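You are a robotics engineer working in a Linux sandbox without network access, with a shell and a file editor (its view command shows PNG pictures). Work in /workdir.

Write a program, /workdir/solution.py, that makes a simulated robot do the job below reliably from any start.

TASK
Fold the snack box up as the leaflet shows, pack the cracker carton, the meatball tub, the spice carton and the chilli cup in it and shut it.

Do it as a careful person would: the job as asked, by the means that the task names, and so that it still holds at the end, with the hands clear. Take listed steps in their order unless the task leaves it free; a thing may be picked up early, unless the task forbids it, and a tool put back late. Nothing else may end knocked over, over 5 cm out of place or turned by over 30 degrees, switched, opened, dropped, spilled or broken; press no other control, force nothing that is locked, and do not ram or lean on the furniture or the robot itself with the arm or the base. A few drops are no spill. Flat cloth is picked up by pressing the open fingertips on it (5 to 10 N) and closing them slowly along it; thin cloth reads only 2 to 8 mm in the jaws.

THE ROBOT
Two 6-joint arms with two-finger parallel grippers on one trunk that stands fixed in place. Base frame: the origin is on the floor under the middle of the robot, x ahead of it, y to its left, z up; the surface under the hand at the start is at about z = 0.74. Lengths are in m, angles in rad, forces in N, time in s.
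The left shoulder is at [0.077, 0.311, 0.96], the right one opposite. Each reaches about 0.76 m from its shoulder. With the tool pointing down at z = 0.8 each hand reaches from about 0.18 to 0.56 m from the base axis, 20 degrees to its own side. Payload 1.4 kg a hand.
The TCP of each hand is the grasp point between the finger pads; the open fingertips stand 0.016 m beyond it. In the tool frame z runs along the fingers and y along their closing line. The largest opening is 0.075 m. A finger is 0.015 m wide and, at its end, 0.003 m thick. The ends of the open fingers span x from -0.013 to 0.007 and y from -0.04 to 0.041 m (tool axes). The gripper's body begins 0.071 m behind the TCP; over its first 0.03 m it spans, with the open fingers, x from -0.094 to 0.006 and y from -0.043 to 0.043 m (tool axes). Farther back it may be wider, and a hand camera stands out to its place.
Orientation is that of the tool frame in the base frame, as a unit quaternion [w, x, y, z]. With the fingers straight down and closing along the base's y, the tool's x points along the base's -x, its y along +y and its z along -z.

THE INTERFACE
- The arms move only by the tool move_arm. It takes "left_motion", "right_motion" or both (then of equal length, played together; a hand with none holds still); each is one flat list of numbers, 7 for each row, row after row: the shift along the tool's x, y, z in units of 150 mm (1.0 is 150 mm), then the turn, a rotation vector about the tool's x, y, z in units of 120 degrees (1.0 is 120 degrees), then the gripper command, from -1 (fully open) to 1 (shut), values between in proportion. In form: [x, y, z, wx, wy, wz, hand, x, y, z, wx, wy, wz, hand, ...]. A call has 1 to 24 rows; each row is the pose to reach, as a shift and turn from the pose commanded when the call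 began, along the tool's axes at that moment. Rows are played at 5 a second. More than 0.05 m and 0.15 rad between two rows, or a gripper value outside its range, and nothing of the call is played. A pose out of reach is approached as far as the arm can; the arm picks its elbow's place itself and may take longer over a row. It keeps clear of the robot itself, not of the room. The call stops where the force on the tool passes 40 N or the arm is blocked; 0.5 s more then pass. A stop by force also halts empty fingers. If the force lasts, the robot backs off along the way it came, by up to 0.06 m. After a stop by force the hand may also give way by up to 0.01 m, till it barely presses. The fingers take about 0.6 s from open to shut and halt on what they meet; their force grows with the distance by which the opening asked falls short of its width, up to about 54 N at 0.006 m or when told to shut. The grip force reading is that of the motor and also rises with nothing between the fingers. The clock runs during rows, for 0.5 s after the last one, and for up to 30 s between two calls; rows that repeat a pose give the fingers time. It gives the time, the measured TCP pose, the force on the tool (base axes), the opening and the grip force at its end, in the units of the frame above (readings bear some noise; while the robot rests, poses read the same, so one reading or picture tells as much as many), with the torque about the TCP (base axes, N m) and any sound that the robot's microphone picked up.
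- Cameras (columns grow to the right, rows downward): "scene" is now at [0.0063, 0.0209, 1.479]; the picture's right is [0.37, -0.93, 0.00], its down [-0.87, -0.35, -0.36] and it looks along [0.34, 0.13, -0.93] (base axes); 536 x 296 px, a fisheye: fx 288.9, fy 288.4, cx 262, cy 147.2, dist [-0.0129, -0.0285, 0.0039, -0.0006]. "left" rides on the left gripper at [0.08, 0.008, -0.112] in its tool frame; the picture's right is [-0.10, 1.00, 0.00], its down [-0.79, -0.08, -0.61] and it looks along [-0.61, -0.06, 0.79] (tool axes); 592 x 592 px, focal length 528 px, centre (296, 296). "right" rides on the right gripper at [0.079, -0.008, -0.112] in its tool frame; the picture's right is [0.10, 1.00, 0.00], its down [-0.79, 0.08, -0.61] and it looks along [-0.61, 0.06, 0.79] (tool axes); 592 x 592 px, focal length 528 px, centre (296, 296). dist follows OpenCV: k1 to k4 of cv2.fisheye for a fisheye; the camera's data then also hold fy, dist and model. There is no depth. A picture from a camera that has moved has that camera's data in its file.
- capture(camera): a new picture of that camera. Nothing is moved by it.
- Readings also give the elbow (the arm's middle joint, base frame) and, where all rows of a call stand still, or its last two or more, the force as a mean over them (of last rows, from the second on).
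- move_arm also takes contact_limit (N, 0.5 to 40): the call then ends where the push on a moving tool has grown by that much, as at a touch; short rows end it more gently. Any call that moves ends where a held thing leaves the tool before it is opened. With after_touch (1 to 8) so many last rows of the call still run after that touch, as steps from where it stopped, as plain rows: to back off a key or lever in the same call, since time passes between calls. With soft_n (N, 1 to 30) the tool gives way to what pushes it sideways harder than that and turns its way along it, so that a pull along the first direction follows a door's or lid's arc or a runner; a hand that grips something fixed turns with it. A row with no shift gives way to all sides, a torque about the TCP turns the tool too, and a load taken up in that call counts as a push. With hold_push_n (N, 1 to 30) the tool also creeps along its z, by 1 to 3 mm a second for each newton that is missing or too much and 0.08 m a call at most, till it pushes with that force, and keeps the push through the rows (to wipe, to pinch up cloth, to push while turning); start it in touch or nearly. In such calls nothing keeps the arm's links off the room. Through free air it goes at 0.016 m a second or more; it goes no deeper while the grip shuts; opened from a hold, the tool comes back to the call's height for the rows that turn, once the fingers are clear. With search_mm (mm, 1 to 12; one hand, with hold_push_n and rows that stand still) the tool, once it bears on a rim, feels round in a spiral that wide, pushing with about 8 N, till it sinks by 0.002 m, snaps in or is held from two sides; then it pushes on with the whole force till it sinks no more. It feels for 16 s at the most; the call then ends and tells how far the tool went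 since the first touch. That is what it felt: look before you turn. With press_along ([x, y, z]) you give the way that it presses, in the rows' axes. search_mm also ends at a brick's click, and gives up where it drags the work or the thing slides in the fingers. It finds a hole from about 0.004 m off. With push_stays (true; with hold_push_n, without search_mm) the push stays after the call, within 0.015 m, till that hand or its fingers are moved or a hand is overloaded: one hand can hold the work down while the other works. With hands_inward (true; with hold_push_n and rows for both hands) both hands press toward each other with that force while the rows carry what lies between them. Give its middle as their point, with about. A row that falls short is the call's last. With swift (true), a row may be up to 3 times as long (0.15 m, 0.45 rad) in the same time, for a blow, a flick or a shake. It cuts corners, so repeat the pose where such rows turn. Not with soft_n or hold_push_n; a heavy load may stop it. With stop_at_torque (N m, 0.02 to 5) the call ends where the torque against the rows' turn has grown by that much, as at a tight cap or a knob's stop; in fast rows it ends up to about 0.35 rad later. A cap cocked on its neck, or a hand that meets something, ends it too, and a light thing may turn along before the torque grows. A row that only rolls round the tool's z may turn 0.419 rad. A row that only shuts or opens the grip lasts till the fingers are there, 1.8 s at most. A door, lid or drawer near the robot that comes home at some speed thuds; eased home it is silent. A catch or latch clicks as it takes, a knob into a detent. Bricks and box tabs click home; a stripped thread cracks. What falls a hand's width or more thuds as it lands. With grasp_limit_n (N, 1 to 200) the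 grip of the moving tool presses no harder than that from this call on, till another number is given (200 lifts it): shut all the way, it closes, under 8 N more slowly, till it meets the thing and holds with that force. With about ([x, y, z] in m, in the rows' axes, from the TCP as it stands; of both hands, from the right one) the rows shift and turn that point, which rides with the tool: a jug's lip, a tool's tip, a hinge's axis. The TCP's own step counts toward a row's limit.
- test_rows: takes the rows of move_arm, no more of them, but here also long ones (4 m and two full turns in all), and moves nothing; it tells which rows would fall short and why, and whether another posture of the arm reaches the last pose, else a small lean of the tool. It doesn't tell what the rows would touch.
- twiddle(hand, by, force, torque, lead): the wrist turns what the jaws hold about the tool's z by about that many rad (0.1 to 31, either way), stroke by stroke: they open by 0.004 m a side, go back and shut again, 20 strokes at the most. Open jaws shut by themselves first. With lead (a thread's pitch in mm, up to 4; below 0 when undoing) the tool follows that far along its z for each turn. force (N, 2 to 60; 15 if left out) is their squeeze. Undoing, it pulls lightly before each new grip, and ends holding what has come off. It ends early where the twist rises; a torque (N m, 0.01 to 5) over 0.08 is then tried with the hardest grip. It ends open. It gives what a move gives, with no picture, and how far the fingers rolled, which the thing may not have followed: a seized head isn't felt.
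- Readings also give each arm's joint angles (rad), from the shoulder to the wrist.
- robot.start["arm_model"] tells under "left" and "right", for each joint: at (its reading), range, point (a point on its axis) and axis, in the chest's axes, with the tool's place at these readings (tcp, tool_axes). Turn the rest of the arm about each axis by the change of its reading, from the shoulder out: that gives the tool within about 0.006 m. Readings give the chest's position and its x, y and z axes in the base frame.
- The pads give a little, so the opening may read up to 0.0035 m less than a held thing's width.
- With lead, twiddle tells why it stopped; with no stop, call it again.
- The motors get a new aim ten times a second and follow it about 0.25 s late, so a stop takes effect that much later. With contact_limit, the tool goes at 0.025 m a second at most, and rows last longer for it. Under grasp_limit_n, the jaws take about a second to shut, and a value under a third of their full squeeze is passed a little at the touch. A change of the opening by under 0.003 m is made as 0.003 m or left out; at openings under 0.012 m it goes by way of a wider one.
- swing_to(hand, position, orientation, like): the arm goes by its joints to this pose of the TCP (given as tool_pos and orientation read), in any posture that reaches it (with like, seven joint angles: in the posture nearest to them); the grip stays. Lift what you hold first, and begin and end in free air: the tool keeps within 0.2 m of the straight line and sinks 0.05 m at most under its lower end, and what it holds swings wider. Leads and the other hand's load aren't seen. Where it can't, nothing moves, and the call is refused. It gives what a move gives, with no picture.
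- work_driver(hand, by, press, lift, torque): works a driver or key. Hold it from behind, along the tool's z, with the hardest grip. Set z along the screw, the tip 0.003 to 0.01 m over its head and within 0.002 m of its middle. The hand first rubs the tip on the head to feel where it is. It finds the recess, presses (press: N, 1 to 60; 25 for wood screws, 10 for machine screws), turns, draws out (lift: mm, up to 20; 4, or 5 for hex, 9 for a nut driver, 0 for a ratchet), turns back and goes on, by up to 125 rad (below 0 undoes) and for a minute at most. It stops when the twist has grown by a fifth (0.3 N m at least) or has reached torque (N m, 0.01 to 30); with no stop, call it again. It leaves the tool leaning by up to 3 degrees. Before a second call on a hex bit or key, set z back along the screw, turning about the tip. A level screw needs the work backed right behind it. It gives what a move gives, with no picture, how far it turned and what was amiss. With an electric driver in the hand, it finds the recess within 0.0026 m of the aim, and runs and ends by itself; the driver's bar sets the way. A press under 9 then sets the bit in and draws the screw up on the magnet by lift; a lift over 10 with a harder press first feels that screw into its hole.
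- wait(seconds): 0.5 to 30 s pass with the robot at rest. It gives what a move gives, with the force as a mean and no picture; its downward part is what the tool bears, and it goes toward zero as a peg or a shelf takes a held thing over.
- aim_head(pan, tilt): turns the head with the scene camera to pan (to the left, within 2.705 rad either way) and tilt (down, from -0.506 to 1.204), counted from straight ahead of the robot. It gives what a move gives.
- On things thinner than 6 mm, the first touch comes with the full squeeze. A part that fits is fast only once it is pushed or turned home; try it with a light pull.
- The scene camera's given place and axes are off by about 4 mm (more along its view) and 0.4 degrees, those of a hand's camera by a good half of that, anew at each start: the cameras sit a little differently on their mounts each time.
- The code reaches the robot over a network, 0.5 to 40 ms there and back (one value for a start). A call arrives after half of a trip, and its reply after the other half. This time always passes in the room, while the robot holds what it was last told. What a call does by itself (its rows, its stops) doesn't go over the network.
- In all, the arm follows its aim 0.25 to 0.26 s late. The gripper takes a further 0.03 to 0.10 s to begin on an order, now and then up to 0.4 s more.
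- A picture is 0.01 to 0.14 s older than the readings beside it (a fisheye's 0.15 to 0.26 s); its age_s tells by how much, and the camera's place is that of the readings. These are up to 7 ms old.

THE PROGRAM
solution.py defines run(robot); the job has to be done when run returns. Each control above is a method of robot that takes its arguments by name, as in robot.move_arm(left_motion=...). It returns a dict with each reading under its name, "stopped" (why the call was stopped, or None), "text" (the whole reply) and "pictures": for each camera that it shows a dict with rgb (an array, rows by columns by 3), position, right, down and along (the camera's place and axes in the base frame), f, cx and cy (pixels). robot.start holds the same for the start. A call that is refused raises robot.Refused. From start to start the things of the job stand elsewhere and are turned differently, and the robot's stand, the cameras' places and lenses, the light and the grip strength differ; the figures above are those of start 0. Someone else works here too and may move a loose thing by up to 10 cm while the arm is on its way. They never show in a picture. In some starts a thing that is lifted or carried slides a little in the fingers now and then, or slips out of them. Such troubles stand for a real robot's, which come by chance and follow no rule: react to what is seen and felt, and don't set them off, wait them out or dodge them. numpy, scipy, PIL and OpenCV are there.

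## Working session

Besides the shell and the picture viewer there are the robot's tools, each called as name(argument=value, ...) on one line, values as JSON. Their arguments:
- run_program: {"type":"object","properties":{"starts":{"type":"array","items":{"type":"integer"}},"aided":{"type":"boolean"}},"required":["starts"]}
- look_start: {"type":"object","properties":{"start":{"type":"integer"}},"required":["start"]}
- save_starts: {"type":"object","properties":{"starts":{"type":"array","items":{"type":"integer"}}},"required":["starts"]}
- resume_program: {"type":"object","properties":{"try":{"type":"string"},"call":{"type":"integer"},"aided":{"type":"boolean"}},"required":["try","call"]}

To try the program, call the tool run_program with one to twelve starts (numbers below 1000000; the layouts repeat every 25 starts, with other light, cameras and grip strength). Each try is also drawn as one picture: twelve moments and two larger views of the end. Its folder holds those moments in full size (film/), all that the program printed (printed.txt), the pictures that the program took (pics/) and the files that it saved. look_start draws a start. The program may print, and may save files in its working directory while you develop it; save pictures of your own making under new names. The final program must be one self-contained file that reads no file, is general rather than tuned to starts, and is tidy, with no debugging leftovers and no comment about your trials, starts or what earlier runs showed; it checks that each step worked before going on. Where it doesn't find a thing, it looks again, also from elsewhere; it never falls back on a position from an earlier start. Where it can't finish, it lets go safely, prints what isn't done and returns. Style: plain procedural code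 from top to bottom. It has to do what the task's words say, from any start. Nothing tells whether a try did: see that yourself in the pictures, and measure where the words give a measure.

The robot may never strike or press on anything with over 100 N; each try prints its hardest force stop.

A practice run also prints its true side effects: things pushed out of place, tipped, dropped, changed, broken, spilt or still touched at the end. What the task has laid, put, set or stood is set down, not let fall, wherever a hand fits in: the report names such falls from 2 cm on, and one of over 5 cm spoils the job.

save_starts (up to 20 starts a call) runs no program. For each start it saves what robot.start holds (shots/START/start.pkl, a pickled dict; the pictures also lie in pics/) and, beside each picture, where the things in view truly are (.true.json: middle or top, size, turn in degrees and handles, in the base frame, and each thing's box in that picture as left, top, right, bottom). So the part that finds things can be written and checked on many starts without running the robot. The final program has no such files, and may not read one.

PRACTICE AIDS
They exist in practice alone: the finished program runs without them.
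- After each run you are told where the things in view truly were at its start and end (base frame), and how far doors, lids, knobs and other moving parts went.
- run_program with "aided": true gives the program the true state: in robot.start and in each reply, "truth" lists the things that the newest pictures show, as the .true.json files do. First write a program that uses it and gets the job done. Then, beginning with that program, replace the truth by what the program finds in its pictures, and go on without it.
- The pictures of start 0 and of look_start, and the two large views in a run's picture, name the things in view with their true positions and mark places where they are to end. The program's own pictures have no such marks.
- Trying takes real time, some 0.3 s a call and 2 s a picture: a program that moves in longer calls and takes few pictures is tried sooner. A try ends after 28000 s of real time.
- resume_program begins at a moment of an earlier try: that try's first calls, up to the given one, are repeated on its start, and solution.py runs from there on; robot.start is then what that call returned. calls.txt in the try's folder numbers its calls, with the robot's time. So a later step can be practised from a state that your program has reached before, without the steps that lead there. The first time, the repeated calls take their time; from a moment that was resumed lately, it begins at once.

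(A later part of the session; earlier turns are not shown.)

```bash
cd /workdir && cat src/k_job.py exp2/dev.py
```

```text
# ------------------------------------------------------------------ the job

STATIONS = {"far side": (368, -235, 0), "near side": (420, -235, 0), "roll": (368, -205, 0), "back": (368, -220, 0),
            "far wing": (375, -200, -18), "near wing": (425, -190, -3)}


def station(stage):
    """Where the box is to stand for a stage of the work: in the hands' reach, on the table and clear of the board."""
    x, y, yaw = STATIONS[stage]
    if stage == "near side":
        x = max(x, S["edge"] + 160)
    return vec(x, min(y, S["board"][:, 1].min() - (232 if "side" in stage else 115)), yaw)


def free_hands():
    for hand in HANDS:
        try:
            let_go(hand)
        except Trouble as trouble:
            print("While letting go:", trouble)


def attempt(panels, step, *arguments):
    """Do a step that moves the box or these panels, free the hands if it goes wrong, and see what came of it."""
    before = dict(S["angles"])
    try:
        step(*arguments)
    except Trouble as trouble:
        print("Trying again:", trouble)
        free_hands()
    look([name for name in CREASES if name in panels or abs(S["angles"][name] - before[name]) > 10], before)


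def bring_to(stage):
    for _ in range(6):
        if stands_at(station(stage)):
            return
        upright = any(S["angles"][end + " side"] > 60 for end in ENDS)
        attempt([], carry if upright else slide, station(stage))
    raise Trouble("the box could not be moved to where it can be worked on")


def fold(panel, least, stage, step, *arguments):
    """Repeat a step till the panel stands at the least angle."""
    for _ in range(4):
        if S["angles"][panel] < least:
            bring_to(stage)
            attempt([panel], step, *arguments)
    if S["angles"][panel] < least:
        raise Trouble("the " + panel + " does not stay folded")


def learn_hands(count):
    """Calibrate both hands on the flat blank, and once more if the blank was moved meanwhile."""
    for _ in range(4):
        find_box([S["angles"]])
        was, errors = S["box"], {camera: known.copy() for camera, known in S["errors"].items()}
        try:
            for hand in HANDS:
                calibrate(hand, count)
                park()
            find_box([S["angles"]])
            if (abs(S["box"] - was) < (2.5, 2.5, 1)).all():
                S["calibrated"] = True
                return
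        except Trouble as trouble:
            print("Trying again:", trouble)
        S["errors"] = errors
    raise Trouble("the hands' cameras could not be calibrated")


def get_ready():
    survey()
    learn_hands(6)
    bring_to("far side")
    learn_hands(11)


def fold_up():
    for end in ENDS:
        fold(end + " side", 13, end + " side", lift_side, end)
        fold(end + " side", 70, end + " side", raise_side, end)
    for end in ENDS:
        fold(end + " front ear", 68, "far side", turn_front_ear, end)
    fold("inner wall", 70, "far side", roll_front_wall)
    for end in ENDS:
        fold(end + " back ear", 60, "back", turn_back_ear, end)
        fold(end + " back ear", 84, "back", flatten_back_ear, end)
    fold("back wall", 15, "back", raise_back_wall)
    fold("lid", 28, "back", raise_lid)
    for end in ENDS:
        fold(end + " wing", 42, end + " wing", turn_wing, end)
        fold(end + " wing", 88, end + " wing", flatten_wing, end)
    fold("flap", 45, "near wing", turn_flap)


def run(robot):
    begin(robot)
    get_ready()
    fold_up()
"""dev harness: loads src/*.py into one namespace, logs calls with the truth, saves state after every look"""
import sys,glob,pickle,copy,traceback,time,os
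for _f in sorted(glob.glob('/workdir/src/*.py')): exec(compile(open(_f).read(),_f,'exec'),globals())
np.set_printoptions(precision=1,suppress=True,linewidth=200)
D={}
NM={'Sf':'far side','Sn':'near side','Eff':'far front ear','Efn':'near front ear','FW':'front wall','WT':'wall top','IW':'inner wall','Ebf':'far back ear','Ebn':'near back ear','BW':'back wall','L':'lid','Wf':'far wing','Wn':'near wing','LF':'flap'}
AB={v:k for k,v in NM.items()}
SH={'right side':'Sn','left side':'Sf','right front ear':'Efn','left front ear':'Eff','right back ear':'Ebn','left back ear':'Ebf','front wall':'FW','wall top':'WT','inner wall':'IW','back wall':'BW','lid':'L','lid flap':'LF','right lid wing':'Wn','left lid wing':'Wf'}
def true_angles(T=None): T=T or D['truth']; return {NM[v]:T['snack box '+k]['now'] for k,v in SH.items() if 'snack box '+k in T}
def true_box(T=None): b=(T or D['truth'])['snack box']; return vec(b['centre'][0]*1000,b['centre'][1]*1000,wrap(b['yaw']-180))
def where():
    return '>'.join(f'{f.name}:{f.lineno}' for f in traceback.extract_stack() if '/src/' in f.filename and f.name not in('move','play','run','attempt','fold','fold_up','call','get_ready'))
def state(T=None):
    T=T or D['truth']
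    if 'snack box' not in T: return ''
    A=true_angles(T); return ' '.join(f'{k}={A[v]:.0f}' for k,v in NM.items() if abs(A.get(v,0))>0.6)+' box %.0f %.0f y%.0f'%tuple(true_box(T))+' z%.0f t%s'%(T['snack box']['centre'][2]*1000-741,T['snack box']['tilt'])
_call=call
def call(name,**a):
    r=_call(name,**a); D['n']+=1
    for t in r.get('truth',[]): D['truth'][t['name']]=t
    e={k:v for k,v in r.items() if k not in('pictures','arm_model','truth','text')}; e.update(n=D['n'],name=name,truth=dict(D['truth']),where=where(),sent0=dict(S.get('sent',{})),args=a)
    if name=='move_arm':
        try: e['hands']={h:(to_box(read_tip(h)),to_box(read_tip(h,1)),to_box(read_tip(h,-1)),read_width(h),r[h+'_grasp_force']) for h in HANDS}; e['moved']=[h for h in HANDS if h+'_motion' in a]
        except KeyError: pass
    if name=='capture': D['last']=r['pictures'][a['camera']]
    D['log'].append(e)
    if name in('move_arm','swing_to','wait'):
        for l in r['text'].split('\n'):
            if l and not l.startswith(('left_','right_','chest','head','time_s','left joints','right joints','truth','stops so far')): print('\n  >>',D['n'],e['where'],l[:110])
    return r
_play=play
def play(ways,*a,**k):
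    _play(ways,*a,**k)
    if D['log']: D['log'][-1]['push']={h:(read_push(h,S['aim'][h]['finger'])@rot(Z,S['box'][2]),to_box(S['aim'][h]['tip']),S['aim'][h]['finger']) for h in HANDS}
def plain(): return copy.deepcopy({k:v for k,v in S.items() if k not in('robot','reply')})
def mark(tag=''):
    D['marks'][D['n']]=(plain(),{k:v for k,v in S['reply'].items() if k not in('pictures','text','truth')},dict(D['truth']),D['fold'])
def pack_view(v): return dict(camera=v['camera'],picture=dict(v['lens'],rgb=cv2.imencode('.png',v['lens']['rgb'])[1]),clear=np.packbits(v['clear']))
_fit=fit_box
def fit_box(views,doubtful):
    s=plain(); ok=_fit(views,doubtful)
    if not os.environ.get('DRY'): pickle.dump((s,[pack_view(v) for v in views],doubtful,dict(D['truth'])),open('fit%03d.pkl'%D['n'],'wb'))
    if not ok: print('  fit not borne out',len(views),support(views),[(AB[n],support(views,[n])) for n in doubtful])
    return ok
_look=look
def look(doubtful=(),before=None):
    t=time.time()
    try: _look(doubtful,before)
    except Trouble as e:
        if not D['truth'] or not D['cheat']: raise
        print('  LOOK FAILED',e)
    if D['truth']:
        A=true_angles(); err={AB[n]:round(S['angles'][n]-A[n]) for n in A if abs(S['angles'][n]-A[n])>3}
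        off=S['box']-true_box()-(S.get('gauge',0))
        print(D['n'],'t=%.0f'%S['reply']['time_s'],state(),'| off',off,err or '','%.0fs'%(time.time()-t))
        if D['cheat'] and S['calibrated']:
            S['angles'].update({n:A[n] for n in A if abs(S['angles'][n]-A[n])>6})
            if (abs(off)>[8,8,3]).any(): print('  CHEAT pose'); S['box']=true_box()+S.get('gauge',0)
    else: print(D['n'],'t=%.0f'%S['reply']['time_s'],' '.join(f"{k}={S['angles'][v]:.0f}" for k,v in NM.items() if abs(S['angles'][v])>2),'box',S['box'])
    mark()
_cal=calibrate
def calibrate(h,c):
    t=time.time(); v=_cal(h,c); e=S['errors'][h]
    if D['truth']: S['gauge']=S['box']-true_box()
    print(D['n'],'cal',h,len(v),support(v),'joints',np.degrees(e[:6]),'base',e[12:15],'lag',np.degrees(S['lag'][h]).round(2),'nudge %.2f'%np.std([x['nudge'][:3] for x in v]),'%.0fs'%(time.time()-t))
_survey=survey
def survey():
    _survey(); L=S['things']['leaflet']; print(D['n'],'survey edge',S['edge'],'board low %.0f'%S['board'][:,1].min(),'leaflet',L[0,:2],L[-41,:2],'box',S['box'],state()); mark()
_attempt=attempt
def attempt(panels,step,*a):
    print('#',D['n'],step.__name__,*a,end=' '); return _attempt(panels,step,*a)
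_fold=fold
def fold(panel,*a):
    D['fold']+=1
    if D['stop'] and D['stop']==a[2].__name__: raise Trouble('dev stop')
    if D['fold']>=D['first']: _fold(panel,*a)
def go(robot,at=None,cheat=True,stop=None,body=None):
    if not os.environ.get('DRY'): sys.stdout=open('log.txt','w',buffering=1)
    D.update(n=0,log=[],truth={},marks={},fold=0,first=0,cheat=cheat,stop=stop); t=time.time(); g=globals()
    for x in robot.start.get('truth',[]): D['truth'][x['name']]=x
    if at:
        D['marks']={k:v for k,v in pickle.load(open(glob.glob(f'/workdir/runs/{at[0]}*')[0]+'/marks.pkl','rb')).items() if k<=at[1]}
        s,r,D['truth'],D['first']=copy.deepcopy(D['marks'][at[1]]); D['n']=at[1]
        g['begin']=lambda robot:(S.update(s),S.update(robot=robot,reply=robot.start if 'left_tool_pos' in robot.start else r))
        if D['first']: g['get_ready']=lambda:None
    try:
        if body: begin(robot); body()
        else: run(robot)
    except Exception as e: print('FAIL',e,'' if isinstance(e,Trouble) else traceback.format_exc()[-900:])
    finally:
        print('END',D['n'],'t=%.0f'%S['reply']['time_s'],'real %.0fs'%(time.time()-t),state())
        pickle.dump(D['marks'],open('marks.pkl','wb')); pickle.dump(D['log'],open('log.pkl','wb'))
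```

```bash
cd /workdir && cat src/c_route.py src/d_see.py
```

```text
# ------------------------------------------------------------------ routes through free air

FINGER_BALLS = vec([0, 11, 6], [0, -5, 7], [-13, -5, 7], [-3, -28, 9], [-30, -28, 9],
                   [-5, -55, 12], [-30, -55, 12], [-58, -55, 12])  # tool x, z and radius
HAND_BALLS = vec(*[[x, y, -88, 22] for x in (-12, -44, -76) for y in (-48, 0, 48)],
                 [-44, 0, -125, 38], [-44, 0, -165, 42], [40, 0, -115, 14], [82, 0, -115, 24])
BALL_GROUPS = [np.arange(*span) for span in ((0, 8), (8, 16), (16, 27), (27, 29), (29, 32), (31, 36), (35, 37))]
ROOM = 18  # that a route keeps from everything


def arm_balls(hand, q, width, true=False):
    """Middles and radii of balls that fill the fingers, the hand, its camera and the arm."""
    points, _, frames, tcp, axes = links(hand, q)
    if true:
        tcp, axes = true_pose(hand, q)
    x, z, radius = FINGER_BALLS.T
    local = np.vstack([np.c_[x, s * (width / 2 + radius - 4), z, radius] for s in (1, -1)] + [HAND_BALLS])
    arm = [points[4] + 58 * frames[3][0][:, 2], points[4], *np.linspace(points[3], points[2], 5), points[1]]
    return np.vstack([tcp + local[:, :3] @ axes.T, arm]), np.r_[local[:, 3], [45] * len(arm)]


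def card_points(spacing=10):
    """Points all over the box as it stands, in the base frame."""
    grid = np.mgrid[-140:141:spacing, -325:187:spacing].reshape(2, -1).T
    points = []
    for name, (turn, shift) in panel_frames(S["angles"]).items():
        outline = np.float32(PANELS[name][3])
        rim = np.linspace(outline, np.roll(outline, 1, 0), 16).reshape(-1, 2)
        flat = np.vstack([rim, grid[((grid > outline.min(0)) & (grid < outline.max(0) - 4)).all(1)]])
        points.append(np.c_[flat, np.ones(len(flat))] @ turn.T + shift)
    return from_box(np.vstack(points))


def room_around(hand, width):
    """A function that tells how far the arm, at some joint angles, stays from everything known."""
    other = OTHER[hand]
    others, sizes = arm_balls(other, joints_for(other, S["aim"][other]), read_width(other))
    things = KDTree(np.vstack([*S["things"].values(), card_points()]))

    def room(q):
        middles, radii = arm_balls(hand, q, width)
        upper_arm, middles, radii = np.linspace(*middles[-2:], 8), middles[:-1], radii[:-1]
        x, y, z = middles.T
        plate = np.linalg.norm(np.maximum(0, [x - 161, abs(y) - 467, 798 - z, z - 859]), axis=0)
        post = np.hypot(np.maximum(0, np.hypot(x - 67, abs(y) - 300) - 53), np.maximum(0, z - 978))
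        arms = (np.linalg.norm(middles[:, None] - others, axis=2) - sizes).min(1) - 10
        own = np.linalg.norm(middles[:29, None] - upper_arm, axis=2).min(1) - 45 - radii[:29]
        return min(own.min(), (np.min([things.query(middles)[0], z - TABLE, plate, post, arms], axis=0) - radii).min())

    return room


def joint_steps(first, last, size):
    count = 1 + int(np.linalg.norm((last - first) * vec(1.4, 1.4, 1.2, 1, 1, 1)) / size)
    return np.linspace(first, last, count + 1)[1:]


def route(hand, first, last, width):
    """Joint angles by way of which the arm gets from first to last without touching anything, or None."""
    room = room_around(hand, width)
    ends = [(q, room(q) - 2) for q in (first, last)]

    def free(a, b):
        return all(room(q) > min([ROOM] + [near + 25 * np.linalg.norm(q - end) for end, near in ends])
                   for q in joint_steps(a, b, 0.04)[::-1])

    def raised(q, by):
        tcp, axes = links(hand, q)[3:]
        return np.clip(joints_at(hand, tcp + by * unit(Z - axes[:, 2]), axes), JOINT_LOW + 0.1, JOINT_HIGH - 0.1)

    if free(first, last):
        return [last]
    chance, trees = np.random.default_rng(0), ([[first]], [[last]])
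    for attempt in range(600):
        tree, facing_tree = trees[attempt % 2], trees[1 - attempt % 2]
        chain = tree[0] if attempt < 6 else tree[chance.integers(len(tree))]
        q = raised(chain[-1], 50 * (1 + attempt // 2) if attempt < 6 else 30) + (attempt >= 6) * chance.normal(0, 0.22, 6)
        if (q > JOINT_LOW + 0.08).all() and (q < JOINT_HIGH - 0.08).all() and q[2] > 0.5 and free(chain[-1], q):
            tree.append(chain + [q])
            nearest = min(facing_tree, key=lambda c: np.linalg.norm(c[-1] - q))
            if free(q, nearest[-1]):
                return (chain + [q] + nearest[::-1])[::1 - 2 * (attempt % 2)][1:]
    return None


def swing(hand, goal, rest=0):
    """Go round everything to an aim in free air; the grip stays."""
    now, q = S["aim"][hand], joints_for(hand, S["aim"][hand])
    stations = route(hand, q, joints_for(hand, goal), read_width(hand))
    if stations is None:
        raise Trouble("no free way for the " + hand + " hand")
    way = []
    for first, last in zip([q] + stations, stations):
        for q in joint_steps(first, last, 0.14):
            tcp, axes = true_pose(hand, q)
            way.append(aim(tcp + FINGER_END * axes[:, 2], axes, now["width"], squeeze=now["squeeze"]))
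        way.append(way[-1])
    play({hand: way[:-1] + way[-1:] * rest})


# ------------------------------------------------------------------ cameras


def picture_pose(picture):
    axes = Rotation.from_matrix(np.c_[picture["right"], picture["down"], picture["along"]]).as_matrix()
    return 1000 * vec(*picture["position"]), axes


def view_of(camera, picture):
    """A picture with its colours balanced, and with where the arms were when it was taken."""
    rgb = cv2.GaussianBlur(picture["rgb"].astype(np.float32), (0, 0), 0.6 if camera == "scene" else 0.8)
    coarse = cv2.blur(rgb, (7, 7))[::7, ::7].reshape(-1, 3) + 1
    cast = np.log(coarse[coarse[:, 1] > 40] / coarse[coarse[:, 1] > 40, 1:2])
    warmth = cast[:, 0] - cast[:, 2]
    rgb /= np.exp(np.median(cast[warmth < np.percentile(warmth, 5) + 0.15], axis=0)).astype(np.float32)
    place, axes = picture_pose(picture)
    slope = np.hypot(*np.gradient(np.log(rgb[..., 0] + 15)))
    busy = cv2.GaussianBlur(slope, (0, 0), 0.8 if camera == "scene" else 2) - cv2.GaussianBlur(slope, (0, 0), 8)
    view = {"camera": camera, "lens": picture, "rgb": rgb, "warm": rgb[..., 0] - rgb[..., 2], "busy": busy,
            "pose": (place, axes), "nudge": np.zeros(6)}
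    if camera in HANDS:
        offset, turn = S["mount"][camera]
        view["q"] = joints_at(camera, place - axes @ turn.T @ offset, axes @ turn.T)
    view["clear"] = clear_of_arms(view, rgb.shape[:2])
    return view


def snap(camera):
    return view_of(camera, call("capture", camera=camera)["pictures"][camera])


def camera_pose(view):
    if view["camera"] in HANDS:
        tcp, tool = true_pose(view["camera"], view["q"])
        offset, turn = S["mount"][view["camera"]]
        place, axes = tcp + tool @ offset, tool @ turn
    else:
        place, axes = view["pose"]
    slip = S["errors"][view["camera"]][18:24] + view["nudge"]
    return place + axes @ slip[:3], axes @ spin(slip[3:])


def project(view, points):
    """Pixel places of points of the base frame."""
    (place, axes), lens = camera_pose(view), view["lens"]
    ray = (points - place) @ axes
    flat = ray[..., :2] / np.maximum(ray[..., 2:], 1)
    if "dist" in lens:
        angle = np.arctan(np.linalg.norm(flat, axis=-1, keepdims=True))
        flat = unit(flat) * angle * np.polyval([*lens["dist"][::-1], 1], angle**2)
    return flat * [lens["f"], lens.get("fy", lens["f"])] + [lens["cx"] - 0.5, lens["cy"] - 0.5]


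def sample(image, pixels):
    pixels = np.float32(pixels)
    return cv2.remap(image, pixels[..., 0], pixels[..., 1], cv2.INTER_LINEAR)


def clear_of_arms(view, size):
    """The picture's pixels that show no arm."""
    (place, axes), f = camera_pose(view), view["lens"]["f"]
    clear = np.ones(size, np.uint8)
    for hand in HANDS:
        own = hand == view["camera"]
        middles, radii = arm_balls(hand, view["q"] if own else read_joints(hand), OPEN if own else read_width(hand), true=True)
        clear[int(0.78 * size[0]):] *= not own
        for part in BALL_GROUPS:
            seen = part[((middles[part] - place) @ axes[:, 2] > radii[part] + 10)]
            rims = middles[seen, None] + radii[seen, None, None] * (CIRCLE @ axes.T)
            if len(seen):
                cv2.fillConvexPoly(clear, cv2.convexHull(np.int32(project(view, rims).reshape(-1, 2).clip(-5000, 5000))), 0)
    return cv2.erode(clear, np.ones((int(f / 50),) * 2), borderValue=0)


def top_view(view, image, height=0):
    """The image as it lies on a level plane at this height over the table; rows go with x and columns with y."""
    return sample(image, project(view, TOP_GRID + (TABLE + height) * Z))


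def in_top_view(points):
    return (points[..., :2] - TOP_GRID[0, 0, :2]) / TOP_STEP


CIRCLE = vec(*[heading(degrees) for degrees in range(0, 360, 30)])
TOP_STEP = 3
TOP_GRID = np.moveaxis(np.mgrid[0:960:TOP_STEP, -840:660:TOP_STEP, 0:1], 0, -1)[:, :, 0].astype(float)


# ------------------------------------------------------------------ seeing the box

SLOTS = [[(s * 32, 72), (s * 68.6, 72), (s * 68.6, 76.5), (s * 32, 76.5)][::s] for s in (1, -1)]
MAP_ORIGIN = vec(-150, -335)
LEEWAY = (0.6, 0.0015)


def blank_map():
    """The flat blank in half millimetres: each panel's number, or -1."""
    chart = np.full((1060, 600), -1, np.int8)
    for number, outline in [*enumerate(panel[3] for panel in PANELS.values()), *[(-1, slot) for slot in SLOTS]]:
        cv2.fillPoly(chart, [np.int32(32 * (vec(*outline) - MAP_ORIGIN))], number, shift=4)
    return chart


def panel_at(points):
    column, row = np.moveaxis(np.int32(np.clip(2 * (points[..., :2] - MAP_ORIGIN) + 0.5, 0, [599, 1059])), -1, 0)
    return BLANK[row, column]


def rim_points():
    """Points along the panels' outlines: their panel, place, outward direction and whether the edge is a cut one."""
    rows = []
    for number, outline in [*enumerate(panel[3] for panel in PANELS.values()), *[(0, slot) for slot in SLOTS]]:
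        for a, b in zip(vec(*outline), np.roll(outline, -1, 0)):
            length, (x, y) = np.linalg.norm(b - a), unit(b - a)
            for t in np.linspace(2, length - 2, int(length / 4)) * (length >= 8):
                rows.append([number, *(a + t * vec(x, y)), 0, -y, x, 0])
    numbers, places, outward = np.int32(rows)[:, 0], vec(*rows)[:, 1:4], vec(*rows)[:, 4:]
    return numbers, places, outward, panel_at(places + 1.5 * outward) < 0


BLANK = blank_map()
RIM_PANEL, RIM, RIM_OUT, RIM_CUT = rim_points()


def placed_panels():
    """Turns and shifts that take the flat blank's points into the base frame, by panel number."""
    turns, shifts = zip(*panel_frames(S["angles"]).values())
    return rot(Z, S["box"][2]) @ np.array(turns), from_box(shifts)


def placed(panels, numbers, points):
    return np.einsum("nij,nj->ni", panels[0][numbers], points) + panels[1][numbers]


def first_hit(panels, eye, points):
    """The panel that the line of sight through each point meets first (or -1), and how far beyond the point."""
    turns, shifts = panels
    start = np.einsum("pi,pij->pj", eye - shifts, turns)[:, None]
    rays = unit(points - eye) @ turns
    far = (1 + np.sign(start[..., 2] - 1) - start[..., 2]) / (rays[..., 2] + 1e-9)
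    far[(far < 0) | (panel_at(start + far[..., None] * rays) != np.arange(len(turns))[:, None])] = np.inf
    return np.where(np.isinf(far.min(0)), -1, far.argmin(0)), far.min(0) - np.linalg.norm(points - eye, axis=1)


def card_edges(view):
    """The rim points that this view should show, and which of them show as a line rather than as the end of the card."""
    panels, eye = placed_panels(), camera_pose(view)[0]
    turns = panels[0][RIM_PANEL]
    local = np.einsum("ni,nij->nj", eye - panels[1][RIM_PANEL], turns) - RIM
    flat = RIM + 2 * Z * (local[:, 2:] > 1)
    points, out = placed(panels, RIM_PANEL, flat), np.einsum("nij,nj->ni", turns, RIM_OUT)
    pixels = project(view, points)
    along = unit(project(view, points + np.cross(out, turns[:, :, 2])) - pixels)
    normals = along[:, ::-1] * [1, -1]
    scale = ((project(view, points + out) - pixels) * normals).sum(1)
    thick = abs(((project(view, points + 2 * turns[:, :, 2]) - pixels) * normals).sum(1))
    inward = out * (2.5 / np.maximum(abs(scale), 0.01))[:, None]
    inner, outer = (first_hit(panels, eye, points + s * inward)[0] for s in (-1, 1))
    bare, level = RIM_CUT & (first_hit(panels, eye, points)[1] > -3), turns[:, 2, 2] > 0.9
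    fluted = bare & ((local * RIM_OUT).sum(1) > 0) & (thick > 1.5)
    apart = bare & (inner == RIM_PANEL) & (outer >= 0) & (abs((turns[:, :, 2] * panels[0][outer, :, 2]).sum(1)) < 0.8)
    line = (fluted | apart) & ~level
    flat[line & fluted, 2] = 1
    keep = (line | (inner == RIM_PANEL) & ((outer < 0) | fluted)) & (sample(view["clear"], pixels[None])[0] > 0)
    pixels = project(view, placed(panels, RIM_PANEL, flat))
    return np.flatnonzero(keep), flat[keep], pixels[keep], (normals * np.sign(scale)[:, None])[keep], line[keep]


def find_edges(view, pixels, normals, line, reach):
    """Where, within reach along each normal, the card's colour ends or a line lies, and whether it is plain enough."""
    if not len(pixels):
        return pixels, np.zeros(0, bool)
    offsets = np.arange(-reach - 2, reach + 2.1, 0.5)
    spots = pixels[:, None] + offsets[:, None] * normals[:, None]
    warm, busy = (np.mean([sample(view[image], spots + aside * normals[:, None, ::-1] * [1, -1]) for aside in (-2, 0, 2)], axis=0)
                  for image in ("warm", "busy"))
    plain = np.where(line[:, None], busy[:, 3:-3] / 0.006, warm[:, 1:-5] - warm[:, 5:-1])
    peaks = (plain[:, 1:-1] >= plain[:, :-2]) & (plain[:, 1:-1] > plain[:, 2:])
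    worth = peaks * np.minimum(plain[:, 1:-1], 0.7 * plain.max(1, keepdims=True)) / (1 + (offsets[4:-4] / reach)**2)
    rows, best = np.arange(len(pixels)), worth.argmax(1)
    before, peak, after = (plain[rows, best + i] for i in range(3))
    offset = offsets[4:-4][best] + 0.25 * np.clip((before - after) / np.minimum(before - 2 * peak + after, -1e-3), -2, 2)
    least = np.where(line, 1, np.maximum(5, 0.22 * warm[rows, best + 1]))
    return pixels + offset[:, None] * normals, peaks[rows, best] & (peak > least)


def misfit_of(view, rims, flat, spots, normals):
    return lambda: ((project(view, placed(placed_panels(), RIM_PANEL[rims], flat)) - spots) * normals).sum(1)


def match_card(view, reach):
    """Pair the box's expected edges with those in the picture; returns what tells how far they lie apart."""
    rims, flat, pixels, normals, line = card_edges(view)
    spots, found = find_edges(view, pixels, normals, line, max(1.5, reach * (0.4 if view["camera"] == "scene" else 1)))
    view["support"] = rims, found
    return misfit_of(view, rims[found], flat[found], spots[found], normals[found])


def own_knobs(view, leeway):
    """A view's camera may be off by itself, by about the leeway in mm and rad."""
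    return [(view["nudge"], i, 0, leeway[i // 3]) for i in range(6)]


def slopes_of(misfit, knobs):
    """The misfit, and how it changes when each knob (holder, key, expected value, spread) is turned by its spread."""
    now, slopes = misfit(), []
    for holder, key, _, spread in knobs:
        holder[key] += spread / 1000
        slopes.append(1000 * (misfit() - now))
        holder[key] -= spread / 1000
    return now, np.array(slopes)


def adjust(views, knobs, reaches, match=match_card, leeway=LEEWAY):
    """Turn the knobs till the model's edges lie on those of the views."""
    shared = len(knobs)
    knobs = knobs + [knob for view in views for knob in own_knobs(view, leeway)]
    for reach in reaches:
        misfits = [match(view, reach) for view in views]
        for _ in range(2):
            weight, pull = np.eye(len(knobs)), vec(*[(usual - holder[key]) / spread for holder, key, usual, spread in knobs])
            for number, misfit in enumerate(misfits):
                own = np.r_[:shared, shared + 6 * number + np.arange(6)]
                now, slopes = slopes_of(misfit, [knobs[i] for i in own])
                trusted = slopes / (1 + (4 * now / reach)**2) / (reach / 2)**2
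                weight[np.ix_(own, own)] += trusted @ slopes.T
                pull[own] -= trusted @ now
            for (holder, key, _, spread), change in zip(knobs, np.linalg.solve(weight, pull)):
                holder[key] += spread * change


def card_mask(view):
    red, green, blue = np.moveaxis(view["rgb"] + 3, -1, 0)
    return (red > 1.25 * blue) & (red < 2.6 * blue) & (green > 0.66 * red) & (green > 1.08 * blue) & (red > 35)


def search_box(view, yaws, within=1000):
    """The place and yaw at which the box, folded as it is, covers the card in this view best, and how well."""
    evidence = top_view(view, view["clear"] * np.where(card_mask(view), 1, -1).astype(np.float32))
    evidence, eye, was = np.pad(evidence, 125), camera_pose(view)[0], S["box"]
    allowed, results = np.linalg.norm(TOP_GRID[..., :2] - was[:2], axis=-1) < within, []
    for yaw in yaws:
        S["box"] = vec(*was[:2], yaw)
        panels, shape = placed_panels(), np.zeros((251, 251), np.float32)
        for number, (_, _, _, outline) in enumerate(PANELS.values()):
            corners = placed(panels, [number] * len(outline), np.c_[outline, np.ones(len(outline))])
            shadow = eye + (corners - eye) * (TABLE - eye[2]) / (corners[:, 2:] - eye[2])
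            cv2.fillPoly(shape, [np.int32(16 * ((shadow[:, 1::-1] - was[1::-1]) / TOP_STEP + 125))], 1, shift=4)
        cover = np.where(allowed, cv2.matchTemplate(evidence, shape, cv2.TM_CCORR), -np.inf)
        results.append((cover.max(), cover.max() / shape.sum(), *TOP_GRID[np.unravel_index(cover.argmax(), cover.shape)][:2], yaw))
    S["box"] = was
    return vec(*max(results)[2:]), max(results)[1]
```

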